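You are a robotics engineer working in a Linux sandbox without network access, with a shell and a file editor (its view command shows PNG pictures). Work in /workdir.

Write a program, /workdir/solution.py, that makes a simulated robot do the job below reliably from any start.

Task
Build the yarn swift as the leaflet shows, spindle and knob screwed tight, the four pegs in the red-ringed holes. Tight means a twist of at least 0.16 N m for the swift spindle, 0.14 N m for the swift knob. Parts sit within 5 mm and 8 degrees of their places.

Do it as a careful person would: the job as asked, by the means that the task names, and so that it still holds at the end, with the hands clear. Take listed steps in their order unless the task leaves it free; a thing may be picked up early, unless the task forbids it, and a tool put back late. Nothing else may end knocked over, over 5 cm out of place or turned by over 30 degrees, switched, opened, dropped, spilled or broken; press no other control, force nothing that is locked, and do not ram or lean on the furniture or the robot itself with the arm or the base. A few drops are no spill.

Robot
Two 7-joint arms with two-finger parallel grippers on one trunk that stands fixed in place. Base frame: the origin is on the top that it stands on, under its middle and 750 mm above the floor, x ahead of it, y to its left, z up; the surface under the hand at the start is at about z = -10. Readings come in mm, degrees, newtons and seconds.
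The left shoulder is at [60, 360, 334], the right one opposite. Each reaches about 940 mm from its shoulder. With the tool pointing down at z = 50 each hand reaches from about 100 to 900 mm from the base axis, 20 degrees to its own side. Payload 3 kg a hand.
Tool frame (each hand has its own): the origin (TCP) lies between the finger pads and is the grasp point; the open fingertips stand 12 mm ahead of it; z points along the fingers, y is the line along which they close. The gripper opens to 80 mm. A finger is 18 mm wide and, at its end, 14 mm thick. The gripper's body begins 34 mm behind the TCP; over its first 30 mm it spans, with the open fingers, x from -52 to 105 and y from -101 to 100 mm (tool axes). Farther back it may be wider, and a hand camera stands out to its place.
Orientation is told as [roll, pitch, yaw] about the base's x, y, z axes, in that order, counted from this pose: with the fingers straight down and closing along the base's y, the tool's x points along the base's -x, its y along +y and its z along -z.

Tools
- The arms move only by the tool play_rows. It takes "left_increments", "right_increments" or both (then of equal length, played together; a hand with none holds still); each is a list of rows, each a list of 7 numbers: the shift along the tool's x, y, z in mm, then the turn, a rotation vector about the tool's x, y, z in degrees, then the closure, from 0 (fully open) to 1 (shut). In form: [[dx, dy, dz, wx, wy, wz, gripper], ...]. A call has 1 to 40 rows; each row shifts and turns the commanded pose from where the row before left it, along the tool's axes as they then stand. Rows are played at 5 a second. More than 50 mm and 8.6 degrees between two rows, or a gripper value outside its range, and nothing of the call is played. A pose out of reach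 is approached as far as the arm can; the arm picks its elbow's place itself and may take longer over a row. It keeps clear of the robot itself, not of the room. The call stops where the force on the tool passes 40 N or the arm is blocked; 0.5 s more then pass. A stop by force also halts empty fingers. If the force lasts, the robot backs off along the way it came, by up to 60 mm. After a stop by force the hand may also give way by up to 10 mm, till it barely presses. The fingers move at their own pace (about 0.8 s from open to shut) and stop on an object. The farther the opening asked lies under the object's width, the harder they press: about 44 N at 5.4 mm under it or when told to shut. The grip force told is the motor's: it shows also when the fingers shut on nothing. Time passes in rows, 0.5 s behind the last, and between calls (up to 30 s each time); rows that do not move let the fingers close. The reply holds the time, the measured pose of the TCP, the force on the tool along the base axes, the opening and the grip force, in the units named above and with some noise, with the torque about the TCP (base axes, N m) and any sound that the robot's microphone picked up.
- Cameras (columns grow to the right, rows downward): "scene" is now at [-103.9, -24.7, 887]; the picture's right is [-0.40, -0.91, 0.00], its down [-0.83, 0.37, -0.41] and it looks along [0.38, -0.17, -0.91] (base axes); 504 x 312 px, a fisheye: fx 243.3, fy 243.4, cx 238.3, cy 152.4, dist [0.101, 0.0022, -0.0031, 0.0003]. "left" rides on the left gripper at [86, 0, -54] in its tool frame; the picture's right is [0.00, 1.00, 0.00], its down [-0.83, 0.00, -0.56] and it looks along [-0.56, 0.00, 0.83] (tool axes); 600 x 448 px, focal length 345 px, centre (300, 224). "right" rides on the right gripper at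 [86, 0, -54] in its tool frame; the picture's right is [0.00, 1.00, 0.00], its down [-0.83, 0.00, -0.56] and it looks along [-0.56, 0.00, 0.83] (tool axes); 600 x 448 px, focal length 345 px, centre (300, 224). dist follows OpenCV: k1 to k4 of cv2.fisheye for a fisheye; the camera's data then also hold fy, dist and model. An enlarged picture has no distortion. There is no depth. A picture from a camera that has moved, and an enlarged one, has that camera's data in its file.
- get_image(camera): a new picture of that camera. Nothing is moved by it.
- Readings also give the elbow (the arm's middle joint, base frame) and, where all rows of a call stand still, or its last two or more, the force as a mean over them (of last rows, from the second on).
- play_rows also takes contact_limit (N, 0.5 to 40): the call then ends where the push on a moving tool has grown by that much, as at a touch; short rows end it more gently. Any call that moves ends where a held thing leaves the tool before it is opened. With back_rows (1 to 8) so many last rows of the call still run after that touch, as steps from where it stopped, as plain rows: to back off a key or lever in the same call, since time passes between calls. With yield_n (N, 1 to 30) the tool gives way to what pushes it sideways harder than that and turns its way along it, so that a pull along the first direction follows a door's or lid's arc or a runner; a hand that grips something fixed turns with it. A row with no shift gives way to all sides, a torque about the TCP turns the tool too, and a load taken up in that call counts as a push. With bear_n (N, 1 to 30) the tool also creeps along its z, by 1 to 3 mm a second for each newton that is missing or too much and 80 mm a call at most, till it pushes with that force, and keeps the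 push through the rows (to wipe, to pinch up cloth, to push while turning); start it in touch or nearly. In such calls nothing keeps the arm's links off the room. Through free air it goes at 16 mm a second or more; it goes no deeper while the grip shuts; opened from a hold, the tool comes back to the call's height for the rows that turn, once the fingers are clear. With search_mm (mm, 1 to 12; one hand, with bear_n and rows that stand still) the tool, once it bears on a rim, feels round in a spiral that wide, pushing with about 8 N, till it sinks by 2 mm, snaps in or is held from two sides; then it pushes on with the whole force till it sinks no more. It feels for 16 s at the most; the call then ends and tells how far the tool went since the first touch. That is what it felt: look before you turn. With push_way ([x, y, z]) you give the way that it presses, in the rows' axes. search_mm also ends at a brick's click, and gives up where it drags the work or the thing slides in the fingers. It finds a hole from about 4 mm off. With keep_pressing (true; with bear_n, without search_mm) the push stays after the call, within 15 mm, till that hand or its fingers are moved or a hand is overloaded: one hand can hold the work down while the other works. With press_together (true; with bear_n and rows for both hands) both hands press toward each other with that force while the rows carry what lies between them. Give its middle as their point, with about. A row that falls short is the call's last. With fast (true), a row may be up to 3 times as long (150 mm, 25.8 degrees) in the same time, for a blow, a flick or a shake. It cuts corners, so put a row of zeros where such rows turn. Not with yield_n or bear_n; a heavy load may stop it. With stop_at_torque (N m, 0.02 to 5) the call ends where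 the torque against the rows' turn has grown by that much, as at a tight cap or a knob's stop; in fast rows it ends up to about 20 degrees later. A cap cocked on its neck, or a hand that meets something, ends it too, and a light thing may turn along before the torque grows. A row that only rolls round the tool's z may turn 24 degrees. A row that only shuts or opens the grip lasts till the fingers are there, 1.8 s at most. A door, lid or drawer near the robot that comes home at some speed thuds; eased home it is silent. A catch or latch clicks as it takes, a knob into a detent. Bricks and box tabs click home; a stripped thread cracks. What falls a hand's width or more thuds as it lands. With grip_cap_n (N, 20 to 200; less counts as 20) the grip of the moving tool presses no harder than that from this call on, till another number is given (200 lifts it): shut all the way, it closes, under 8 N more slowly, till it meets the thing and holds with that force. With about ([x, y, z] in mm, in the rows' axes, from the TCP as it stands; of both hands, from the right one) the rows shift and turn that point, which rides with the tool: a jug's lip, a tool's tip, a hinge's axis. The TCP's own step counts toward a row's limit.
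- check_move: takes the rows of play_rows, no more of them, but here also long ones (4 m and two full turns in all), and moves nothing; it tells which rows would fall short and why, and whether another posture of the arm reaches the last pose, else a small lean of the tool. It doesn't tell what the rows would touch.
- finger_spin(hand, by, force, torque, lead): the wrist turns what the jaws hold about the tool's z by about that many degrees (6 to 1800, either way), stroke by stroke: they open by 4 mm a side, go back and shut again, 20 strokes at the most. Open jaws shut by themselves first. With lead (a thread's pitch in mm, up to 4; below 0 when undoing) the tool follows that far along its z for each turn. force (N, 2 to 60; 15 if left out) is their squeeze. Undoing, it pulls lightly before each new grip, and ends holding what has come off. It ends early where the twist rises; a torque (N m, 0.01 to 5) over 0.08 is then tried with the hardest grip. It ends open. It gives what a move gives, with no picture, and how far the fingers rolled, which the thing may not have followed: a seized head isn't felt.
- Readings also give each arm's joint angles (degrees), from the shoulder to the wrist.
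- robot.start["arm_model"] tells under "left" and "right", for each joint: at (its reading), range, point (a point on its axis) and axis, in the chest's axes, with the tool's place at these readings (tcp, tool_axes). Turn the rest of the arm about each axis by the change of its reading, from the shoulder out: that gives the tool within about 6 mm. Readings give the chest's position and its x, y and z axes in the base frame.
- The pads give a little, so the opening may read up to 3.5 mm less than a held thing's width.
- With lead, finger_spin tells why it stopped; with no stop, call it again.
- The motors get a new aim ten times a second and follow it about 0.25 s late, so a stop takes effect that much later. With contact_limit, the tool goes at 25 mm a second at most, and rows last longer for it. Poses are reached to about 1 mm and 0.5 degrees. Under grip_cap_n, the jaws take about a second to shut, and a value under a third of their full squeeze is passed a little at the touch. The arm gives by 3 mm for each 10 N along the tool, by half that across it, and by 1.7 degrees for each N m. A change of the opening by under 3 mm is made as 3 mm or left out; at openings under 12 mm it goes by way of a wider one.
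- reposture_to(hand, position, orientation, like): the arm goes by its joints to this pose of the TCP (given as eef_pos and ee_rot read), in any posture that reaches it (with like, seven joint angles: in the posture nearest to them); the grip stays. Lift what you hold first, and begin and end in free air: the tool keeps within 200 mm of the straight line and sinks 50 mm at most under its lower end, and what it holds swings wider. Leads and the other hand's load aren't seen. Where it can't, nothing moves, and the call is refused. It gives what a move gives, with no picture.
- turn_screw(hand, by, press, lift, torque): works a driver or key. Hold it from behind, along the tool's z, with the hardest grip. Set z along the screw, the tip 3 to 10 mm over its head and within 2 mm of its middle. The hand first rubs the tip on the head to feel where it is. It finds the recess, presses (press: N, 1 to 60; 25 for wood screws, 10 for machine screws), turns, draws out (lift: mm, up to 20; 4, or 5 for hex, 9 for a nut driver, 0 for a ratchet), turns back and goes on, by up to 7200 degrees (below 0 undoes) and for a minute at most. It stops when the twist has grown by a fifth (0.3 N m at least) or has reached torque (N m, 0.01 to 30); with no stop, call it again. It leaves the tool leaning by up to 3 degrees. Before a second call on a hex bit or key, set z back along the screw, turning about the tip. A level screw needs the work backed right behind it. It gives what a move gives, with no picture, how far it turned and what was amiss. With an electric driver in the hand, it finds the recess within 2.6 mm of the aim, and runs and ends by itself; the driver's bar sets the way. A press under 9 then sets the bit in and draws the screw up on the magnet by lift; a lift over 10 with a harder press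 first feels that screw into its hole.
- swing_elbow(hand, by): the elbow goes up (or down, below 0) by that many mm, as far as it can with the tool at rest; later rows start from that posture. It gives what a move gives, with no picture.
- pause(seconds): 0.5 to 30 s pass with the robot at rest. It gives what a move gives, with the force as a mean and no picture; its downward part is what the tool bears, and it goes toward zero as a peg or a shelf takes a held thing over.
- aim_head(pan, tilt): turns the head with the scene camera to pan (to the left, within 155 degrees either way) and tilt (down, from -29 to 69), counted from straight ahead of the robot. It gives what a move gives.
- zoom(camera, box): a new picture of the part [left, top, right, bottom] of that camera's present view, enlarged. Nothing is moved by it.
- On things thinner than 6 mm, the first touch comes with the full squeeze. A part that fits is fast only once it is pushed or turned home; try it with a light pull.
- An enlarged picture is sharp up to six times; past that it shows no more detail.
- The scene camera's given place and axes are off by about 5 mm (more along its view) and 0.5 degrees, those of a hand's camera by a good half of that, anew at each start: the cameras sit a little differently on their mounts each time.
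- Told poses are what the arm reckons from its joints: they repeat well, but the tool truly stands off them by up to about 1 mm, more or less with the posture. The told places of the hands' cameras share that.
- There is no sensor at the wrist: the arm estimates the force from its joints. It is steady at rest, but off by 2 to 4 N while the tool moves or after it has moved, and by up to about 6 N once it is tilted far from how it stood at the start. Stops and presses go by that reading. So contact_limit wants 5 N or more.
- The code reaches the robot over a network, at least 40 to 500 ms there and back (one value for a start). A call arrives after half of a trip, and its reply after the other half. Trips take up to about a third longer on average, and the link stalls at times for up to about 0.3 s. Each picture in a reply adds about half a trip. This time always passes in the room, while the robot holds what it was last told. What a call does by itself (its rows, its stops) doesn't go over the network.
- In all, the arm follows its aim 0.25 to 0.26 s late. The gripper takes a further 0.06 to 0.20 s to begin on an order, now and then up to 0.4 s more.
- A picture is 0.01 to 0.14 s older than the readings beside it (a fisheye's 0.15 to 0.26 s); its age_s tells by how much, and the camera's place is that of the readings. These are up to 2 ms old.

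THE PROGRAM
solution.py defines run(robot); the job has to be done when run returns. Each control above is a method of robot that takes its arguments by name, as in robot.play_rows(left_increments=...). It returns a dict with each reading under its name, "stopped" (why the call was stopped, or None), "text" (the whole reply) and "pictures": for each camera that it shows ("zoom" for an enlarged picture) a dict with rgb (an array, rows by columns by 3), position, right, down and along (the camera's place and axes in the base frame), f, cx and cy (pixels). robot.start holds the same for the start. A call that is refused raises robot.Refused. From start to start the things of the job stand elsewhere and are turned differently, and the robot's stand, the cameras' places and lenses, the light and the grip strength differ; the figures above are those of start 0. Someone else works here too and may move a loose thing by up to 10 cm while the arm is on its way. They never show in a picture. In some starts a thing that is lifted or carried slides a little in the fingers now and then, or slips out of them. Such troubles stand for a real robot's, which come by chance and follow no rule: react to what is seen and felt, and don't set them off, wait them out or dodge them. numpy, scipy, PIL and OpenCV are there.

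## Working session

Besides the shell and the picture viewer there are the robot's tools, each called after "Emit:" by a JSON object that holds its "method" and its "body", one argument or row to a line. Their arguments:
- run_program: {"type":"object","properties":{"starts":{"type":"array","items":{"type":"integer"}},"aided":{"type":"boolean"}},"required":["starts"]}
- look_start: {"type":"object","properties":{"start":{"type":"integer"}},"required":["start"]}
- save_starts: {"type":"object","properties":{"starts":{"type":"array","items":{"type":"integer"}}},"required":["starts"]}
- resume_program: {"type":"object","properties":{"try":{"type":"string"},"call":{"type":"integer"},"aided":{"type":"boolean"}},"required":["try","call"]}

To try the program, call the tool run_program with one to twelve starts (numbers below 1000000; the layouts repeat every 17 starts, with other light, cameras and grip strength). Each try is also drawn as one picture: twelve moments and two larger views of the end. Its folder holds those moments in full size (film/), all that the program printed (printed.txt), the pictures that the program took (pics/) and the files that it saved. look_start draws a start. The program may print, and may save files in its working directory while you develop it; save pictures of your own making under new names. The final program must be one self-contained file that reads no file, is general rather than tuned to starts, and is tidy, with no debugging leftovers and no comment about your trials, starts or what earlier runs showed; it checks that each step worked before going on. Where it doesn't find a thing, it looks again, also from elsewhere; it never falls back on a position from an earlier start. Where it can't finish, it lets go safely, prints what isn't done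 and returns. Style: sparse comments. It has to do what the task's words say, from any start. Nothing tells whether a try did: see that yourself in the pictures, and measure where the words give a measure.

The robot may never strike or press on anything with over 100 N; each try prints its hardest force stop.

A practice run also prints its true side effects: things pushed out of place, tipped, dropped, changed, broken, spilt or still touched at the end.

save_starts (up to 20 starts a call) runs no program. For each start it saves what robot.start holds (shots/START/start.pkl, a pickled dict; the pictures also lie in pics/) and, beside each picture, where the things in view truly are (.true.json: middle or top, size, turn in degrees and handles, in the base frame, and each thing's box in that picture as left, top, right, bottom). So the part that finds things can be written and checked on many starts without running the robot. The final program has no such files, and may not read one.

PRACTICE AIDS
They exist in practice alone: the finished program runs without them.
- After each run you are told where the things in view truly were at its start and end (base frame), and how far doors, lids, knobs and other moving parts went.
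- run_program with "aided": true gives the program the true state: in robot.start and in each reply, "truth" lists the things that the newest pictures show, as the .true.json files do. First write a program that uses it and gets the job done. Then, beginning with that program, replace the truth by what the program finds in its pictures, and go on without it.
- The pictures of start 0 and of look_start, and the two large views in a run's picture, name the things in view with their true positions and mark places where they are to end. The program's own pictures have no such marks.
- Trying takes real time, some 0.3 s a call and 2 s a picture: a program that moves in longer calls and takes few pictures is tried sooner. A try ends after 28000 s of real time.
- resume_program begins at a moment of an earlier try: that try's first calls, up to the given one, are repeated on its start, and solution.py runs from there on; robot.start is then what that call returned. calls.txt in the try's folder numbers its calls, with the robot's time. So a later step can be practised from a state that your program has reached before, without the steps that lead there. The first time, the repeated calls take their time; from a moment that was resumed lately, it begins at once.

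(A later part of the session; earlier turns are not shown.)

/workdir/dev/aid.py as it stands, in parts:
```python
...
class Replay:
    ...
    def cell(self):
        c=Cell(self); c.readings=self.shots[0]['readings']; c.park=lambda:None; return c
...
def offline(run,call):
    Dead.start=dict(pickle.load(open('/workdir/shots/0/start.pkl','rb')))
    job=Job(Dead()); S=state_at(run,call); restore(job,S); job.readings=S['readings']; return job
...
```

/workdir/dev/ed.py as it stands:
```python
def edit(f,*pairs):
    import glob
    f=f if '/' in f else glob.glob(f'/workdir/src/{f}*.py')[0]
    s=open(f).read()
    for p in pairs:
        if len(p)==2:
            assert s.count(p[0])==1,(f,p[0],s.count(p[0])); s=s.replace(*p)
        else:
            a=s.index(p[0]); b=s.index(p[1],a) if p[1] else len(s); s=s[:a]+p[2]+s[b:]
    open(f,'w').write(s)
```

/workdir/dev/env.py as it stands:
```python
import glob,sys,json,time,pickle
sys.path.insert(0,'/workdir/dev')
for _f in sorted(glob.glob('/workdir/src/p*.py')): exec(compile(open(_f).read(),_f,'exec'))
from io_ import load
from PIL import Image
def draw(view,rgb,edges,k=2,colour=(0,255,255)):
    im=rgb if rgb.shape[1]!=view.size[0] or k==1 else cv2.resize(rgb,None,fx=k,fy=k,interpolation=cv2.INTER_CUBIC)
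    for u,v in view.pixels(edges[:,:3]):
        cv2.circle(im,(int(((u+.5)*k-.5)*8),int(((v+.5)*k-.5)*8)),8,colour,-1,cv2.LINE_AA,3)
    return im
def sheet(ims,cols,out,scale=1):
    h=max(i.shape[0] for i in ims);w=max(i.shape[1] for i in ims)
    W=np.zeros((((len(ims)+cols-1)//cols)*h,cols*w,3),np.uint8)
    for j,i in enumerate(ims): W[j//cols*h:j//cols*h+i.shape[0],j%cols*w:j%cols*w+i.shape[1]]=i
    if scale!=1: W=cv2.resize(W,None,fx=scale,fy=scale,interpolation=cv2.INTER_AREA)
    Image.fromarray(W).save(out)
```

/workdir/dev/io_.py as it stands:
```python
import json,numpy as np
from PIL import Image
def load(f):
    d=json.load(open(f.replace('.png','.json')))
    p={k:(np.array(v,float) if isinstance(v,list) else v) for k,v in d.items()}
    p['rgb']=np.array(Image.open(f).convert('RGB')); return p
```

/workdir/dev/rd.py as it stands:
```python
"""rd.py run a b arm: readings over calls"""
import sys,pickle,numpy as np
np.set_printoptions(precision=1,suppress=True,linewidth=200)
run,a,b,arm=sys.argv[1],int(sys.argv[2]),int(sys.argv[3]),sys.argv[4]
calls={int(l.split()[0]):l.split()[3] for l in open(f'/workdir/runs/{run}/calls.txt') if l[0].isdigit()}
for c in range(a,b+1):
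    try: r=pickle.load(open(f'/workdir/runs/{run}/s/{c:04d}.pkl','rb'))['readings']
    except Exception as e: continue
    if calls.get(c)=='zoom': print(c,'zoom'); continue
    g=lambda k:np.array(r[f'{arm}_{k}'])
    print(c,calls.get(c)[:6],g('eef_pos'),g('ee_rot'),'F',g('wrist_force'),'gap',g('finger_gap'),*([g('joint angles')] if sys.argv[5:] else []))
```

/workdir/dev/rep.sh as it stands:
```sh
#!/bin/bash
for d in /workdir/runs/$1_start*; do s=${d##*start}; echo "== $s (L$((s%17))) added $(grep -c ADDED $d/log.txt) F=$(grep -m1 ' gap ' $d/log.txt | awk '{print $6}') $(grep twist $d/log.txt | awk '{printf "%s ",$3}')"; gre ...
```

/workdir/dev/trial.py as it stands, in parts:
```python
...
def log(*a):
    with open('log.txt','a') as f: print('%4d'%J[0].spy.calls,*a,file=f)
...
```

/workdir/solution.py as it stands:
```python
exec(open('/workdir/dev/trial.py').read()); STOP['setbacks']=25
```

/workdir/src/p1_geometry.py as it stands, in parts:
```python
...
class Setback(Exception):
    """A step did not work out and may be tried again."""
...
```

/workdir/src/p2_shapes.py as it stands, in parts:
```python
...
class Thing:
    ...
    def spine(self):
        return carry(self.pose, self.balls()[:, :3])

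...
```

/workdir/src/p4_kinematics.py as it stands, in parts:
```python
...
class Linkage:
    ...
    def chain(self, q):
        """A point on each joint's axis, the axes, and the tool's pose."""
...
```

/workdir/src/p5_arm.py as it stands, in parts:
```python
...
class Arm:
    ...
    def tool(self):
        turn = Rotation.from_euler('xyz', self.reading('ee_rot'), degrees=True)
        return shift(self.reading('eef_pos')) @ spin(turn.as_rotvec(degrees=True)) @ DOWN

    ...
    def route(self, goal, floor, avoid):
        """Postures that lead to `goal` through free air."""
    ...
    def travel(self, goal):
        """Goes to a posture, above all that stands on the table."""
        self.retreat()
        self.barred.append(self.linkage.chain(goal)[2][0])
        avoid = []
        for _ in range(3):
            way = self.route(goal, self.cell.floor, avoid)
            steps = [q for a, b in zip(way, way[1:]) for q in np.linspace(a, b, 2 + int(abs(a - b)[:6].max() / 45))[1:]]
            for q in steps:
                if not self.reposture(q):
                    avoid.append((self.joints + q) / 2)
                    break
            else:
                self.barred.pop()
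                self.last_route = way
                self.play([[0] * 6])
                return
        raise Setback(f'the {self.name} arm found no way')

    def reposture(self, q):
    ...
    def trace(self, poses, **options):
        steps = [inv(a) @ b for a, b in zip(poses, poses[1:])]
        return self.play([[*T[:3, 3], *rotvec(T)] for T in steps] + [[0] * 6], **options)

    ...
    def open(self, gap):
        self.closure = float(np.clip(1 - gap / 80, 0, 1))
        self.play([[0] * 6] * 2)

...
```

```bash
cd /workdir; cat runs/04[4578]*/log.txt | grep refused | cut -c6- | sed 's/[-0-9.]\+/N/g' | sort | uniq -c; cat > /tmp/c.py <<'E'
exec(open('/workdir/dev/env.py').read()); exec(open('/workdir/dev/aid.py').read())
np.set_printoptions(precision=0,suppress=True,linewidth=150)
j=offline('048_start188',346); a=j.arms[0]; print(a.joints,a.tool[:3,3],a.load.spine[[0,-1]])
w=a.route(np.array([9,-10,4,145,2,45,72.]),j.floor,[]); print(np.hstack([w,a.linkage.chain(w)[2][:,:3,3]]))
E
python /tmp/c.py; python dev/rd.py 048_start188 345 352 left j
```

```text
     75   refused reposture_to it found no way there; nothing moved
[ -83.   34.   46.  135.  127.  -31. -174.] [302. 626.  49.] [[103. 626.  45.]
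 [433. 626.  47.]]
[[ -83.   34.   46.  135.  127.  -31. -174.  302.  626.   49.]
 [ -81.   25.   42.  124.  135.  -27. -180.  369.  720.  134.]
 [   9.  -10.    4.  145.    2.   45.   72.  493.  259.  239.]]
345 play_r [301.6 626.1  49.4] [0.  0.2 0. ] F [-1.2 -2.  -1.1] gap 28.0 [ -83.    34.5   45.9  135.   126.8  -30.7 -173.6]
346 zoom
347 repost [369.1 720.6 133.9] [ 12.5 -11.6   2.8] F [ 0.  -0.4 -1.8] gap 28.0 [ -83.5   25.8   45.8  124.5  131.4  -27.5 -177.4]
348 play_r [369.1 720.1 133.8] [ 12.5 -11.5   2.8] F [-0.3  0.  -2. ] gap 28.0 [ -83.5   25.8   45.9  124.5  131.4  -27.5 -177.4]
349 zoom
350 play_r [369.1 720.1 133.8] [ 12.5 -11.5   2.8] F [-0.4  0.1 -2. ] gap 28.0 [ -83.5   25.8   45.9  124.5  131.4  -27.5 -177.4]
351 play_r [369.1 720.1 133.8] [ 12.5 -11.5   2.8] F [-0.4  0.  -1.9] gap 28.0 [ -83.5   25.8   45.9  124.5  131.4  -27.5 -177.4]
352 zoom
```

```bash
cd /workdir; python - <<'E'
exec(open('dev/ed.py').read())
edit('p5',("        avoid = []\n","        avoid, start = [], self.joints\n"),
("""        raise Setback(f'the {self.name} arm found no way')
""",'''        if abs(self.joints - start).max() < 1:
            self.creep(self.route(REST, self.cell.floor, [])[1])
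        raise Setback(f'the {self.name} arm found no way')

    def creep(self, q):
        """Goes by rows some way toward a posture, out of a spot where joint moves are refused."""
        way = q - self.joints
        track = np.linspace(self.joints, self.joints + way * 30 / max(abs(way).max(), 30), 31)
        self.trace(self.linkage.chain(track)[2], contact_limit=12)
'''))
E
echo "exec(open('/workdir/dev/trial.py').read()); STOP['setbacks']=12; STOP['built']=4; RESUME[:]=['048_start188',348]" > solution.py
```

```text
(no output)
```

Emit:
{"method": "resume_program", "body": {
  "try": "048_start188",
  "call": 348,
  "aided": true
}}

```text
start 188: the program ran to its end; ended at 676 s after 55 calls; force stops 0; side effects: none; picture: runs/049_start188/film.png
truly, at the start (base frame, mm): limestone swift foot middle [408.0, 264.0, 25.0], turned 91.0 degrees; brass washer middle [413.0, 108.0, 17.0], turned -70.0 degrees; dark swift arm middle [335.0, 427.0, 3.0], turned 13.0 degrees; pale swift arm middle [185.0, 520.0, 3.0], turned 0.0 degrees; skein peg middle [141.0, -7.0, 51.0], turned -86.0 degrees; skein peg middle [145.0, -53.0, 51.0], turned -86.0 degrees; skein peg middle [148.0, -100.0, 51.0], turned -86.0 degrees; skein peg middle [152.0, -146.0, 51.0], turned -86.0 degrees; swift spindle middle [387.0, -139.0, 10.0], turned 60.0 degrees; swift knob middle [234.0, 188.0, 10.0], turned 67.0 degrees; leaflet middle [658.0, 146.0, 119.0], turned -82.0 degrees; washer block middle [413.0, 108.0, 8.0], turned -70.0 degrees; peg block middle [147.0, -77.0, 3.0], turned -86.0 degrees
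truly, at the end (base frame, mm): limestone swift foot middle [408.0, 265.0, 25.0], turned 91.0 degrees; brass washer middle [408.0, 265.0, 126.0], turned 170.0 degrees; dark swift arm middle [409.0, 265.0, 138.0], turned -29.0 degrees; pale swift arm middle [409.0, 265.0, 138.0], turned -120.0 degrees; skein peg middle [141.0, -7.0, 51.0], turned -86.0 degrees; skein peg middle [145.0, -53.0, 51.0], turned -86.0 degrees; skein peg middle [148.0, -100.0, 51.0], turned -86.0 degrees; skein peg middle [152.0, -146.0, 51.0], turned -86.0 degrees; swift spindle middle [408.0, 265.0, 103.0], turned 27.0 degrees; swift knob middle [234.0, 188.0, 10.0], turned 67.0 degrees; washer block middle [413.0, 108.0, 8.0], turned -70.0 degrees; leaflet middle [658.0, 146.0, 119.0], turned -82.0 degrees
```

```bash
cd /workdir; grep -v "inspect" runs/049*/log.txt | uniq | cut -c1-110 | head -40
```

```text
 352   GAP left pale arm None 28.0 play_rows [368.2 719.6 212.1]
 354 insert pale arm left cost 1 [  0.   0. 100.] [ 10. -10.   4. 145.   2.  46.  72.]
 355   refused reposture_to it found no way there; nothing moved
 355 SETBACK the left arm found no way
 356 set_down left
 356   refused reposture_to it found no way there; nothing moved
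 357 SETBACK the left arm found no way
 359 insert pale arm left cost 1 [  0.   0. 100.] [ 18. -13.   5. 148.   1.  45. -98.]
 365  watch pale arm 0.50 [0.9 0.3] -0.2 dz -0.0
 368  watch pale arm 0.46 [ 0.2 -0.1] 0.3 dz -0.0
 372   stopped play_rows row 22 (left): force on tool changed
 373   stopped play_rows row 3 (left): force on tool changed 
 373  short 10.1
 377   stopped play_rows row 24 (left): force on tool changed
 378   stopped play_rows row 4 (left): force on tool changed 
 378  short 10.9
 382   stopped play_rows row 21 (left): force on tool changed
 383   stopped play_rows row 4 (left): force on tool changed 
 383  short 11.3
 387   stopped play_rows row 23 (left): force on tool changed
 388   stopped play_rows row 3 (left): force on tool changed 
 388  short 11.6
 392  short 1.6
 394  watch pale arm 0.46 [-1.1  0.7] 0.5 dz -0.0
 394  measure pale arm 0.71 -0.5 true ('0.1', 0)
 394 ADDED pale arm t=672
```

```bash
cd /workdir; cat > dev/stats.sh <<'E'
cat $(ls /workdir/runs/$1*/log.txt) | awk '$2=="insert"{k=$3; n=0} $2=="short"&&$3>3.0+1.5*(k=="knob"||k=="spindle"){n++} $2=="ADDED"{h[k" "n]++} $2=="watch"{w=$3; s=($4=="arm")?$5:$4; if(!(w in m)||s<m[w])m[w]=s; if(s<.42)low[w]++; all[w]++} END{for(x in h)print "tries",x,h[x]; for(w in m)print "watch",w,m[w],low[w]+0"/"all[w]}' | sort | tr '\n' ';'
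E
bash dev/stats.sh "04[4578]"; echo "exec(open('/workdir/dev/trial.py').read()); STOP['setbacks']=25" > solution.py
```

```text
tries dark 0 19;tries dark 3 1;tries knob 0 14;tries knob 4 1;tries knob 5 2;tries pale 0 19;tries peg 0 52;tries spindle 0 23;tries spindle 3 1;tries washer 0 20;watch dark 0.46 0/60;watch knob 0.45 0/40;watch pale 0.38 3/57;watch peg 0.63 0/158;watch spindle 0.68 0/48;watch washer 0.64 0/60;
```

Emit:
{"method": "run_program", "body": {
  "starts": [194,195,196,199,202,205],
  "aided": true
}}

```text
start 194: the program ran to its end; ended at 967 s after 621 calls; force stops 0; side effects: none; picture: runs/050_start194/film.png
truly, at the start (base frame, mm): limestone swift foot middle [171.0, 53.0, 30.0], turned 6.0 degrees; brass washer middle [440.0, 65.0, 21.0], turned -124.0 degrees; dark swift arm middle [420.0, 254.0, 5.0], turned -4.0 degrees; pale swift arm middle [405.0, 406.0, 5.0], turned 22.0 degrees; skein peg middle [214.0, -151.0, 60.0], turned -96.0 degrees; skein peg middle [208.0, -204.0, 60.0], turned -96.0 degrees; skein peg middle [202.0, -256.0, 60.0], turned -96.0 degrees; skein peg middle [196.0, -308.0, 60.0], turned -96.0 degrees; swift spindle middle [440.0, -122.0, 12.0], turned -88.0 degrees; swift knob middle [442.0, -262.0, 12.0], turned -101.0 degrees; leaflet middle [626.0, -53.0, 120.0], turned -81.0 degrees; washer block middle [440.0, 65.0, 10.0], turned -124.0 degrees
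truly, at the end (base frame, mm): limestone swift foot middle [171.0, 53.0, 30.0], turned 6.0 degrees; dark swift arm middle [170.0, 53.0, 158.0], turned -30.0 degrees; pale swift arm middle [171.0, 53.0, 158.0], turned -120.0 degrees; skein peg middle [43.0, 126.0, 214.0], turned 146.0 degrees; skein peg middle [98.0, -74.0, 214.0], turned 178.0 degrees; skein peg middle [297.0, -21.0, 214.0], turned -36.0 degrees; skein peg middle [243.0, 179.0, 214.0], turned -157.0 degrees; swift spindle middle [171.0, 53.0, 118.0], turned 136.0 degrees; swift knob middle [171.0, 53.0, 190.0], turned 165.0 degrees
The swift is built.

start 195: the program ran to its end; ended at 1045 s after 597 calls; force stops 0; side effects: none; picture: runs/050_start195/film.png
truly, at the start (base frame, mm): limestone swift foot middle [325.0, 18.0, 35.0], turned -12.0 degrees; brass washer middle [365.0, -145.0, 26.0], turned -87.0 degrees; dark swift arm middle [374.0, 189.0, 10.0], turned -7.0 degrees; pale swift arm middle [494.0, 312.0, 10.0], turned 10.0 degrees; skein peg middle [267.0, -263.0, 63.0], turned -101.0 degrees; skein peg middle [257.0, -313.0, 63.0], turned -101.0 degrees; skein peg middle [248.0, -363.0, 63.0], turned -101.0 degrees; skein peg middle [238.0, -413.0, 63.0], turned -101.0 degrees; swift spindle middle [424.0, -255.0, 18.0], turned -167.0 degrees; swift knob middle [86.0, -188.0, 18.0], turned 7.0 degrees; leaflet middle [624.0, -361.0, 136.0], turned -90.0 degrees; peg block middle [253.0, -338.0, 10.0], turned -101.0 degrees; washer block middle [365.0, -145.0, 16.0], turned -87.0 degrees
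truly, at the end (base frame, mm): limestone swift foot middle [325.0, 18.0, 35.0], turned -12.0 degrees; dark swift arm middle [324.0, 18.0, 158.0], turned -106.0 degrees; pale swift arm middle [324.0, 18.0, 158.0], turned 164.0 degrees; skein peg middle [363.0, 153.0, 212.0], turned 32.0 degrees; skein peg middle [189.0, 56.0, 212.0], turned -176.0 degrees; skein peg middle [459.0, -20.0, 212.0], turned -115.0 degrees; skein peg middle [286.0, -117.0, 212.0], turned -179.0 degrees; swift spindle middle [325.0, 18.0, 119.0], turned 96.0 degrees; swift knob middle [325.0, 18.0, 189.0], turned 103.0 degrees
The swift is built.

start 196: the program ran to its end; ended at 1031 s after 621 calls; force stops 0; side effects: none; picture: runs/050_start196/film.png
truly, at the start (base frame, mm): limestone swift foot middle [504.0, 81.0, 25.0], turned 179.0 degrees; brass washer middle [394.0, -140.0, 16.0], turned -83.0 degrees; dark swift arm middle [530.0, 217.0, 1.0], turned -1.0 degrees; pale swift arm middle [444.0, 389.0, 1.0], turned 20.0 degrees; skein peg middle [172.0, -148.0, 52.0], turned -91.0 degrees; skein peg middle [170.0, -197.0, 52.0], turned -91.0 degrees; skein peg middle [169.0, -246.0, 52.0], turned -91.0 degrees; skein peg middle [168.0, -295.0, 52.0], turned -91.0 degrees; swift spindle middle [245.0, -28.0, 8.0], turned 0.0 degrees; swift knob middle [231.0, 125.0, 8.0], turned 145.0 degrees; leaflet middle [629.0, -290.0, 132.0], turned -87.0 degrees; washer block middle [394.0, -140.0, 6.0], turned -83.0 degrees
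truly, at the end (base frame, mm): limestone swift foot middle [504.0, 81.0, 25.0], turned 179.0 degrees; dark swift arm middle [504.0, 80.0, 144.0], turned 165.0 degrees; pale swift arm middle [504.0, 80.0, 144.0], turned -105.0 degrees; skein peg middle [372.0, 116.0, 196.0], turned -75.0 degrees; skein peg middle [468.0, -50.0, 197.0], turned 41.0 degrees; skein peg middle [637.0, 44.0, 197.0], turned 13.0 degrees; skein peg middle [540.0, 212.0, 196.0], turned -135.0 degrees; swift spindle middle [504.0, 81.0, 107.0], turned -23.0 degrees; swift knob middle [504.0, 81.0, 175.0], turned 28.0 degrees
The swift is built.

start 199: the program ran to its end; ended at 960 s after 627 calls; force stops 0; side effects: none; picture: runs/050_start199/film.png
truly, at the start (base frame, mm): limestone swift foot middle [311.0, 92.0, 28.0], turned -90.0 degrees; brass washer middle [360.0, -97.0, 18.0], turned -81.0 degrees; dark swift arm middle [322.0, 238.0, 3.0], turned -6.0 degrees; pale swift arm middle [544.0, 364.0, 3.0], turned 4.0 degrees; skein peg middle [239.0, -98.0, 56.0], turned -122.0 degrees; skein peg middle [211.0, -141.0, 56.0], turned -122.0 degrees; skein peg middle [184.0, -185.0, 56.0], turned -122.0 degrees; skein peg middle [156.0, -228.0, 56.0], turned -122.0 degrees; swift spindle middle [464.0, -187.0, 10.0], turned 93.0 degrees; swift knob middle [539.0, 60.0, 10.0], turned -107.0 degrees; leaflet middle [740.0, -191.0, 118.0], turned -91.0 degrees; washer block middle [360.0, -97.0, 8.0], turned -81.0 degrees
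truly, at the end (base frame, mm): limestone swift foot middle [311.0, 92.0, 28.0], turned -90.0 degrees; dark swift arm middle [311.0, 92.0, 152.0], turned -60.0 degrees; pale swift arm middle [311.0, 92.0, 152.0], turned 30.0 degrees; skein peg middle [240.0, 216.0, 206.0], turned 151.0 degrees; skein peg middle [188.0, 22.0, 206.0], turned 88.0 degrees; skein peg middle [382.0, -31.0, 206.0], turned 178.0 degrees; skein peg middle [434.0, 162.0, 206.0], turned -4.0 degrees; swift spindle middle [311.0, 92.0, 113.0], turned 26.0 degrees; swift knob middle [311.0, 92.0, 184.0], turned -112.0 degrees
The swift is built.

start 202: the program ran to its end; ended at 1081 s after 674 calls; force stops 0; side effects: none; picture: runs/050_start202/film.png
truly, at the start (base frame, mm): limestone swift foot middle [357.0, 243.0, 35.0], turned 98.0 degrees; brass washer middle [350.0, 65.0, 26.0], turned -93.0 degrees; dark swift arm middle [373.0, 382.0, 11.0], turned 5.0 degrees; pale swift arm middle [295.0, 516.0, 11.0], turned -179.0 degrees; skein peg middle [147.0, -7.0, 64.0], turned -79.0 degrees; skein peg middle [157.0, -58.0, 64.0], turned -79.0 degrees; skein peg middle [167.0, -108.0, 64.0], turned -79.0 degrees; skein peg middle [176.0, -159.0, 64.0], turned -79.0 degrees; swift spindle middle [361.0, -59.0, 18.0], turned -107.0 degrees; swift knob middle [196.0, 253.0, 18.0], turned 179.0 degrees; leaflet middle [621.0, -176.0, 126.0], turned -72.0 degrees; washer block middle [350.0, 65.0, 16.0], turned -93.0 degrees
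truly, at the end (base frame, mm): limestone swift foot middle [357.0, 243.0, 35.0], turned 98.0 degrees; dark swift arm middle [356.0, 242.0, 160.0], turned -46.0 degrees; pale swift arm middle [356.0, 243.0, 160.0], turned -135.0 degrees; skein peg middle [257.0, 344.0, 216.0], turned -64.0 degrees; skein peg middle [458.0, 343.0, 215.0], turned -3.0 degrees; skein peg middle [457.0, 140.0, 215.0], turned 145.0 degrees; skein peg middle [256.0, 142.0, 215.0], turned 178.0 degrees; swift spindle middle [357.0, 243.0, 122.0], turned 130.0 degrees; swift knob middle [357.0, 243.0, 192.0], turned -81.0 degrees
The swift is built.

start 205: the program ran to its end; ended at 1048 s after 619 calls; force stops 0; side effects: none; picture: runs/050_start205/film.png
truly, at the start (base frame, mm): limestone swift foot middle [408.0, 264.0, 25.0], turned 91.0 degrees; brass washer middle [413.0, 108.0, 17.0], turned -70.0 degrees; dark swift arm middle [335.0, 427.0, 3.0], turned 13.0 degrees; pale swift arm middle [185.0, 520.0, 3.0], turned 0.0 degrees; skein peg middle [141.0, -7.0, 51.0], turned -86.0 degrees; skein peg middle [145.0, -53.0, 51.0], turned -86.0 degrees; skein peg middle [148.0, -100.0, 51.0], turned -86.0 degrees; skein peg middle [152.0, -146.0, 51.0], turned -86.0 degrees; swift spindle middle [387.0, -139.0, 10.0], turned 60.0 degrees; swift knob middle [234.0, 188.0, 10.0], turned 67.0 degrees; leaflet middle [658.0, 146.0, 119.0], turned -82.0 degrees; washer block middle [413.0, 108.0, 8.0], turned -70.0 degrees
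truly, at the end (base frame, mm): limestone swift foot middle [409.0, 264.0, 25.0], turned 91.0 degrees; dark swift arm middle [408.0, 263.0, 138.0], turned -31.0 degrees; pale swift arm middle [408.0, 264.0, 138.0], turned 59.0 degrees; skein peg middle [299.0, 329.0, 188.0], turned 154.0 degrees; skein peg middle [475.0, 374.0, 187.0], turned -178.0 degrees; skein peg middle [344.0, 154.0, 187.0], turned 153.0 degrees; skein peg middle [520.0, 198.0, 187.0], turned 33.0 degrees; swift spindle middle [409.0, 264.0, 103.0], turned 45.0 degrees; swift knob middle [409.0, 264.0, 167.0], turned -44.0 degrees
The swift is built.
```

```bash
cd /workdir; dev/rep.sh 050 12 | cut -c1-130
```

```text
== 194 (L7) added 9 F=28.5 0.25 0.23 
 580 SETBACK the left arm found no way
 617 VERDICT da 1/1/0 pa 0/1/0 kn 0/0/0 sk 0/1/1 sk -1/1/1 sk -1/1/1 sk -2/1/2
== 195 (L8) added 9 F=30.4 0.31 0.23 
 522 SETBACK the peg has moved
 596 VERDICT sp 0/0/0 br 1/0/0 da 1/1/0 pa 1/1/0 kn 0/1/0 sk -1/1/3 sk -0/1/2 sk -2/1/2 sk -1/1/2
== 196 (L9) added 9 F=39.8 0.38 0.26 
 371 SETBACK the knob has moved
 620 VERDICT sp 0/1/0 da 1/0/0 pa 1/0/0 kn 0/1/0 sk -1/0/2 sk -2/1/2 sk 1/1/0 sk -2/0/1
== 199 (L12) added 9 F=30.8 0.06 0.28 0.32 
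 626 VERDICT da 0/0/0 pa 0/0/0 kn 0/0/0 sk -0/-0/1 sk -2/-0/2 sk -1/-0/1 sk -2/-0/2
== 202 (L15) added 9 F=31.1 0.31 0.24 
  83 SETBACK the right arm found no way
 299 SETBACK the washer slipped out
 670 VERDICT sp 0/1/0 da 1/-0/0 pa 1/-0/0 kn 0/-0/0 sk -2/1/3 sk -2/0/2 sk -1/0/1 sk -2/0/3
== 205 (L1) added 9 F=30.1 0.02 0.33 0.29 
 618 VERDICT sp 0/0/0 da 1/-0/0 pa 1/-0/0 kn 0/0/0 sk -2/1/4 sk -2/-0/1 sk -2/-0/3 sk -1/-0/1
```

```bash
cd /workdir && cat dev/build.py && wc -l src/*.py && cat src/p1_geometry.py src/p2_shapes.py
```

```text
import glob,re,sys
s=''.join(open(f).read().strip('\n')+'\n\n\n' for f in sorted(glob.glob('/workdir/src/p*.py'))).rstrip('\n')+'\n'
open(sys.argv[1] if sys.argv[1:] else '/workdir/solution.py','w').write(re.sub(r'\n{4,}','\n\n\n',s))
  112 src/p1_geometry.py
  193 src/p2_shapes.py
  230 src/p3_vision.py
  151 src/p4_kinematics.py
  316 src/p5_arm.py
  259 src/p6_cell.py
  247 src/p7_handling.py
  377 src/p8_job.py
 1885 total
"""Builds the yarn swift: spindle, washer, dark arm, pale arm, knob and four pegs.

Things are found by matching the edges of their shapes in the pictures. Each move is planned
against a model of the arms and the things, and each step is checked by sight or touch.
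Lengths are in mm, angles in degrees, poses are 4 x 4 matrices in the base frame.
"""
import itertools
from collections import namedtuple
from contextlib import suppress

import cv2
import numpy as np
from numpy.linalg import inv, norm
from scipy.sparse.csgraph import dijkstra
from scipy.spatial import cKDTree
from scipy.spatial.transform import Rotation

X, Y, Z = np.eye(3)
DOWN = np.diag([-1., 1., -1., 1.])


class Setback(Exception):
    """A step did not work out and may be tried again."""


# ---------------------------------------------------------------- geometry

def unit(v):
    return v / np.maximum(norm(v, axis=-1, keepdims=True), 1e-9)


def dot(a, b):
    return (a * b).sum(-1)


def shift(*p):
    T = np.eye(4)
    T[:3, 3] = np.ravel(p)
    return T


def spin(axis, angle=1.):
    T = np.eye(4)
    T[:3, :3] = Rotation.from_rotvec(np.multiply(axis, angle), degrees=True).as_matrix()
    return T


def frame(origin, z, x):
    T = shift(origin)
    z = unit(np.array(z, float))
    x = unit(x - z * dot(z, np.array(x)))
    T[:3, :3] = np.stack([x, np.cross(z, x), z], 1)
    return T


def carry(T, points):
    return np.asarray(points) @ np.swapaxes(T[..., :3, :3], -1, -2) + (
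        T[..., None, :3, 3] if T.ndim > 2 else T[:3, 3])


def carry_edges(T, edges):
    return np.hstack([carry(T, edges[:, :3]), edges[:, 3:] @ T[:3, :3].T])


def rotvec(T):
    return Rotation.from_matrix(T[..., :3, :3]).as_rotvec(degrees=True)


def heading(v):
    return np.degrees(np.arctan2(v[1], v[0]))


def lean(T):
    return np.degrees(np.arccos(np.clip(T[2, 2], -1, 1)))


def cheapest(options, default=(np.inf, None, None)):
    return min(options, key=lambda option: option[0], default=default)


def near(A, B, distance, angle):
    return norm(A[:3, 3] - B[:3, 3]) < distance and norm(rotvec(inv(A) @ B)) < angle


def between(A, B, step, angle=8.):
    """Poses on the straight way from A to B, both included."""
    turn, way = rotvec(inv(A) @ B), B[:3, 3] - A[:3, 3]
    count = int(np.ceil(max(norm(way) / step, norm(turn) / angle, 1)))
    return [shift(way * t) @ A @ spin(turn, t) for t in np.linspace(0, 1, count + 1)]


def solid_distance(points, solids):
    """Distance to the nearest solid; a solid is (pose, half sizes, radius added in its plan)."""
    if not solids:
        return np.full(points.shape[:-1], 1e3)
    poses, half, radius = (np.array(part, np.float32) for part in zip(*solids))
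    flat = points.reshape(-1, 3).astype(np.float32)
    local = np.swapaxes(poses[:, :3, :3], 1, 2) @ (flat.T - poses[:, :3, 3:])
    x, y, z = np.swapaxes(abs(local) - half[..., None], 0, 1)

    def corner(a, b):
        return np.sqrt(np.maximum(a, 0) ** 2 + np.maximum(b, 0) ** 2) + np.minimum(np.maximum(a, b), 0)
    return corner(corner(x, y) - radius[:, None], z).min(0).reshape(points.shape[:-1])


def drum(radius, low, high, x=0., y=0.):
    return shift(x, y, (low + high) / 2), np.array([0, 0, (high - low) / 2]), radius


def brick(low, high, radius=0.):
    return shift(np.add(low, high) / 2), np.subtract(high, low) / 2, radius


# ---------------------------------------------------------------- shapes, at the kit's nominal size

def circle(radius, height, step, x=0.):
    a = np.linspace(0, 2 * np.pi, max(12, int(2 * np.pi * radius / step)), endpoint=False)
    cos, sin = np.cos(a), np.sin(a)
    return np.stack([x + radius * cos, radius * sin, height + 0 * a, -sin, cos, 0 * a], 1)


def stroke(a, b, step):
    a, way = np.array(a, float), np.subtract(b, a)
    count = max(1, int(round(norm(way) / step)))
    t = (np.arange(count)[:, None] + .5) / count
    return np.hstack([a + t * way, np.tile(unit(way), (count, 1))])


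class Shape:
    """Gives its edges as rows of a point and a direction."""

    def edges(self, eye, step):
        edges = np.vstack(self.outline(eye, step))
        rays = edges[:, None, :3] + unit(eye - edges[:, None, :3]) * np.geomspace(.6, 130, 30)[:, None]
        return edges[~self.holds(*np.moveaxis(rays, -1, 0)).any(1)]


class Turned(Shape):
    """A turned part. Its profile lists radius, height and whether a line shows there."""

    def __init__(self, profile, solids, rings=()):
        self.r, self.h, self.line = np.array([(0, profile[0][1], 0), *profile, (0, profile[-1][1], 0)]).T
        self.solids, self.rings = solids, rings

    def holds(self, x, y, z):
        return np.hypot(x, y) < np.interp(z, self.h + 1e-4 * np.arange(len(self.h)), self.r) - .25

    def outline(self, eye, step):
        r, h, dr, dh = self.r, self.h, np.diff(self.r), np.diff(self.h)
        parts = [circle(*ring, step) for ring in self.rings]
        for i in range(1, len(r) - 1):
            ring = circle(r[i], h[i], step)
            reach = ring[:, :2] @ eye[:2] / r[i] - r[i]
            below, above = (dh[k] * reach > dr[k] * (eye[2] - h[i]) for k in (i - 1, i))
            parts.append(ring[(below != above) | (below & (self.line[i] > 0))])
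            if dh[i] > 0:
                cos = (r[i] + dr[i] / dh[i] * (eye[2] - h[i])) / max(norm(eye[:2]), 1e-6)
                for a in np.arctan2(eye[1], eye[0]) + np.arccos(cos) * np.array([-1, 1]) if abs(cos) < 1 else ():
                    parts.append(stroke(*[(r[k] * np.cos(a), r[k] * np.sin(a), h[k]) for k in (i, i + 1)], step))
        return parts


class Bar(Shape):
    """An arm of the swift, along x, with its notch up or down."""
    HOLES, RINGED, THICK = (110, 140, 170), 140, 22.
    solids = [brick((-190, -15, 0), (190, 15, 22))]

    def __init__(self, notch_up):
        self.notch_up = notch_up

    def holds(self, x, y, z):
        notch = (abs(x) < 16) & ((z > 10.7) if self.notch_up else (z < 11.3))
        return (abs(x) < 189.7) & (abs(y) < 14.7) & (z > .3) & (z < 21.7) & ~notch

    def outline(self, eye, step):
        back, face = (0, 22) if self.notch_up else (22, 0)
        parts = [circle(6.5, z, step / 2) for z in (11, back)]
        for s in (-1, 1):
            parts += [circle(5.5, z, step / 2, s * x) for x in self.HOLES for z in (0, 22)]
            parts += [circle(10.5, 22, step / 2, s * self.RINGED), stroke((-190, s * 15, back), (190, s * 15, back), step * 3),
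                      stroke((-15, s * 15, 11), (15, s * 15, 11), step), stroke((s * 17, -15, face), (s * 17, 15, face), step)]
            parts += [stroke((s * 190, -15, z), (s * 190, 15, z), step) for z in (0, 22)]
            for y in (-15, 15):
                parts += [stroke((s * 17, y, face), (s * 190, y, face), step * 3),
                          stroke((s * 15.2, y, 11), (s * 16, y, face), step), stroke((s * 190, y, 0), (s * 190, y, 22), step)]
        return parts


class Tent(Shape):
    """The leaflet: its front edge lies along x and it leans back toward y."""
    solids = [(shift(0, 79, 131) @ spin(X, 60), np.array([218, 160, 12]), 0.), brick((-218, 142, 0), (218, 200, 262))]

    def holds(self, x, y, z):
        return z < -1

    def outline(self, eye, step):
        corners = [(-213, 0, 2), (213, 0, 2), (213, 151, 268), (-213, 151, 268)]
        facing = dot(unit(eye), [0, -.87, .49]) > .55
        return [stroke(corners[i - 1], corners[i], step) for i in range(4)] if facing else [np.zeros((0, 6))]


TOP = np.array([465., 745., 0.])
PEG_TOP = [(9, 16, 1), (9, 21, 0), (6.5, 29, 0), (6.5, 99.8, 0), (9.3, 108.1, 0), (6, 116, 1)]
PEG_SOLIDS = [drum(9, 16, 24), drum(6.5, 0, 116), drum(9.3, 104, 114)]
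STANDS = {'washer on block': [drum(32, -24, -16), drum(14, -24, 0), drum(6, 0, 8)], 'peg in block': [drum(34, -5, 16)]}
SHAPES = {
    'foot': Turned([(83, 0, 0), (84.9, 1.7, 0), (84.8, 31, 0), (81.8, 36, 0), (60.6, 49.7, 0), (21.8, 52.3, 1),
                    (21.8, 55.7, 1), (4.9, 56, 0), (4.9, 67, 0), (4.2, 67.7, 0), (3.9, 69.8, 1)],
                   [drum(85, 0, 38), drum(70, 0, 48), drum(22, 0, 55), drum(5, 0, 70)]),
    'spindle': Turned([(16, 0, 1), (16, 16, 1), (18, 24.8, 0), (18, 60, 0), (13.1, 68.2, 0), (18, 78, 0),
                       (18, 85.2, 1), (5.9, 85.3, 0), (5.9, 113.2, 1), (4, 113.4, 0), (4, 123.5, 0), (3.3, 125, 1)],
                      [drum(18, 0, 85), drum(6, 0, 125)]),
    'washer': Turned([(28, 0, 1), (28, 4, 1)], [drum(28, 0, 4)], rings=[(6.5, 4)]),
    'washer on block': Turned([(31.3, -24, 0), (32, -23.2, 0), (32, -16.6, 0), (31, -16, 0), (14, -16, 0), (14, 0, 0),
                               (28, 0, 1), (28, 4, 1)], [drum(28, 0, 4)] + STANDS['washer on block'], rings=[(6.5, 4)]),
    'knob': Turned([(11, 0, 1), (11, 13, 0), (15.9, 17.1, 0), (15.9, 28.7, 0), (14.3, 31.7, 0), (6, 36, 0)],
                   [drum(11, 0, 36), drum(16, 15, 33)], rings=[(4.3, 0)]),
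    'peg': Turned([(3.5, 0, 0), (5, 2.5, 0), (5, 16, 0)] + PEG_TOP, PEG_SOLIDS),
    'peg in block': Turned(PEG_TOP, PEG_SOLIDS + STANDS['peg in block']),
    'ring': Turned([(10.5, 21.9, 0), (10.5, 22, 1)], [], rings=[(5.6, 22)]),
    'dark arm': Bar(notch_up=True),
    'pale arm': Bar(notch_up=False),
    'leaflet': Tent(),
}


def lying(height, middle, tilt=90):
    return shift(0, 0, height) @ spin(Y, tilt) @ shift(0, 0, -middle)


# The ways in which a thing can rest on the table, the usual one first:
# its shape, its pose, the step of the turns to try, and the slack of the search.
RESTS = {
    'foot': [('foot', np.eye(4), 360, 5.)],
    'washer': [('washer on block', shift(0, 0, 24), 360, 2.), ('washer', np.eye(4), 360, 2.),
               ('washer', lying(7, 2, 10), 60, 2.), ('washer', lying(19, 2, 40), 20, 2.)],
    'knob': [('knob', np.eye(4), 360, 2.), ('knob', lying(16, 20, 94), 20, 2.),
             ('knob', lying(19, 18, 152), 30, 2.), ('knob', lying(19, 18, 118), 20, 2.), ('knob', lying(18, 18, 180), 360, 2.)],
    'spindle': [('spindle', lying(18, 55), 7.5, 3.), ('spindle', np.eye(4), 360, 2.)],
    'peg': [('peg in block', shift(0, 0, 5), 360, 1.6), ('peg', lying(9.2, 58), 6, 2.5),
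            ('peg', lying(21, 58, 104), 6, 2.5), ('peg', shift(0, 0, 21), 360, 1.6)],
    'leaflet': [('leaflet', np.eye(4), 5, 12.)],
}
for _kind in ('dark arm', 'pale arm'):
    RESTS[_kind] = [(_kind, shift(-Bar.RINGED, 0, 0), 2, 3.), (_kind, shift(0, 11, 15) @ spin(X, 90), 180, 2.5),
                    (_kind, shift(0, 0, 22) @ spin(X, 180), 360, 2.5)]


def scaled(T, scale):
    return shift(T[:3, 3] * (scale - 1)) @ T


def place_solids(T, solids, scale=1.):
    return [(T @ scaled(P, scale), half * scale, r * scale) for P, half, r in solids]


class Thing:
    def __init__(self, kind, form, pose, scale, score=0.):
        self.kind, self.form, self.pose, self.scale, self.score = kind, form, pose, scale, score
        self.paleness, self.misses = 0., 0

    def moved(self, move, score=0.):
        growth = norm(move[:3, 0])
        return Thing(self.kind, self.form, move @ self.pose / [growth, growth, growth, 1], self.scale * growth, score)

    @property
    def shape(self):
        return SHAPES[self.form]

    @property
    def is_bar(self):
        return isinstance(self.shape, Bar)

    @property
    def spot(self):
        return self.pose[:3, 3]

    @property
    def spine(self):
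        return carry(self.pose, self.balls()[:, :3])

    @property
    def middle(self):
        return self.spine.mean(0)

    def at(self, *point):
        return carry(self.pose, np.multiply(point, self.scale))

    def solids(self):
        return place_solids(self.pose, self.shape.solids, self.scale)

    def edges(self, eye, step, move=np.eye(4)):
        T = move @ self.pose * [self.scale, self.scale, self.scale, 1]
        return carry_edges(T, self.shape.edges(carry(inv(T), eye), step))

    def balls(self):
        """Balls that cover it, in its own frame."""
        if isinstance(self.shape, Turned):
            radius, low, high = self.shape.r.max(), self.shape.h[0], self.shape.h[-1]
            end = min(radius, high - low) / 2
            balls = [(0, 0, z, radius) for z in np.linspace(low + end, high - end, 6)]
        else:
            balls = [(x, 0, 11, 19) for x in np.linspace(-178, 178, 15)]
        return np.column_stack([np.multiply(balls, self.scale), np.full(len(balls), 25)])
```

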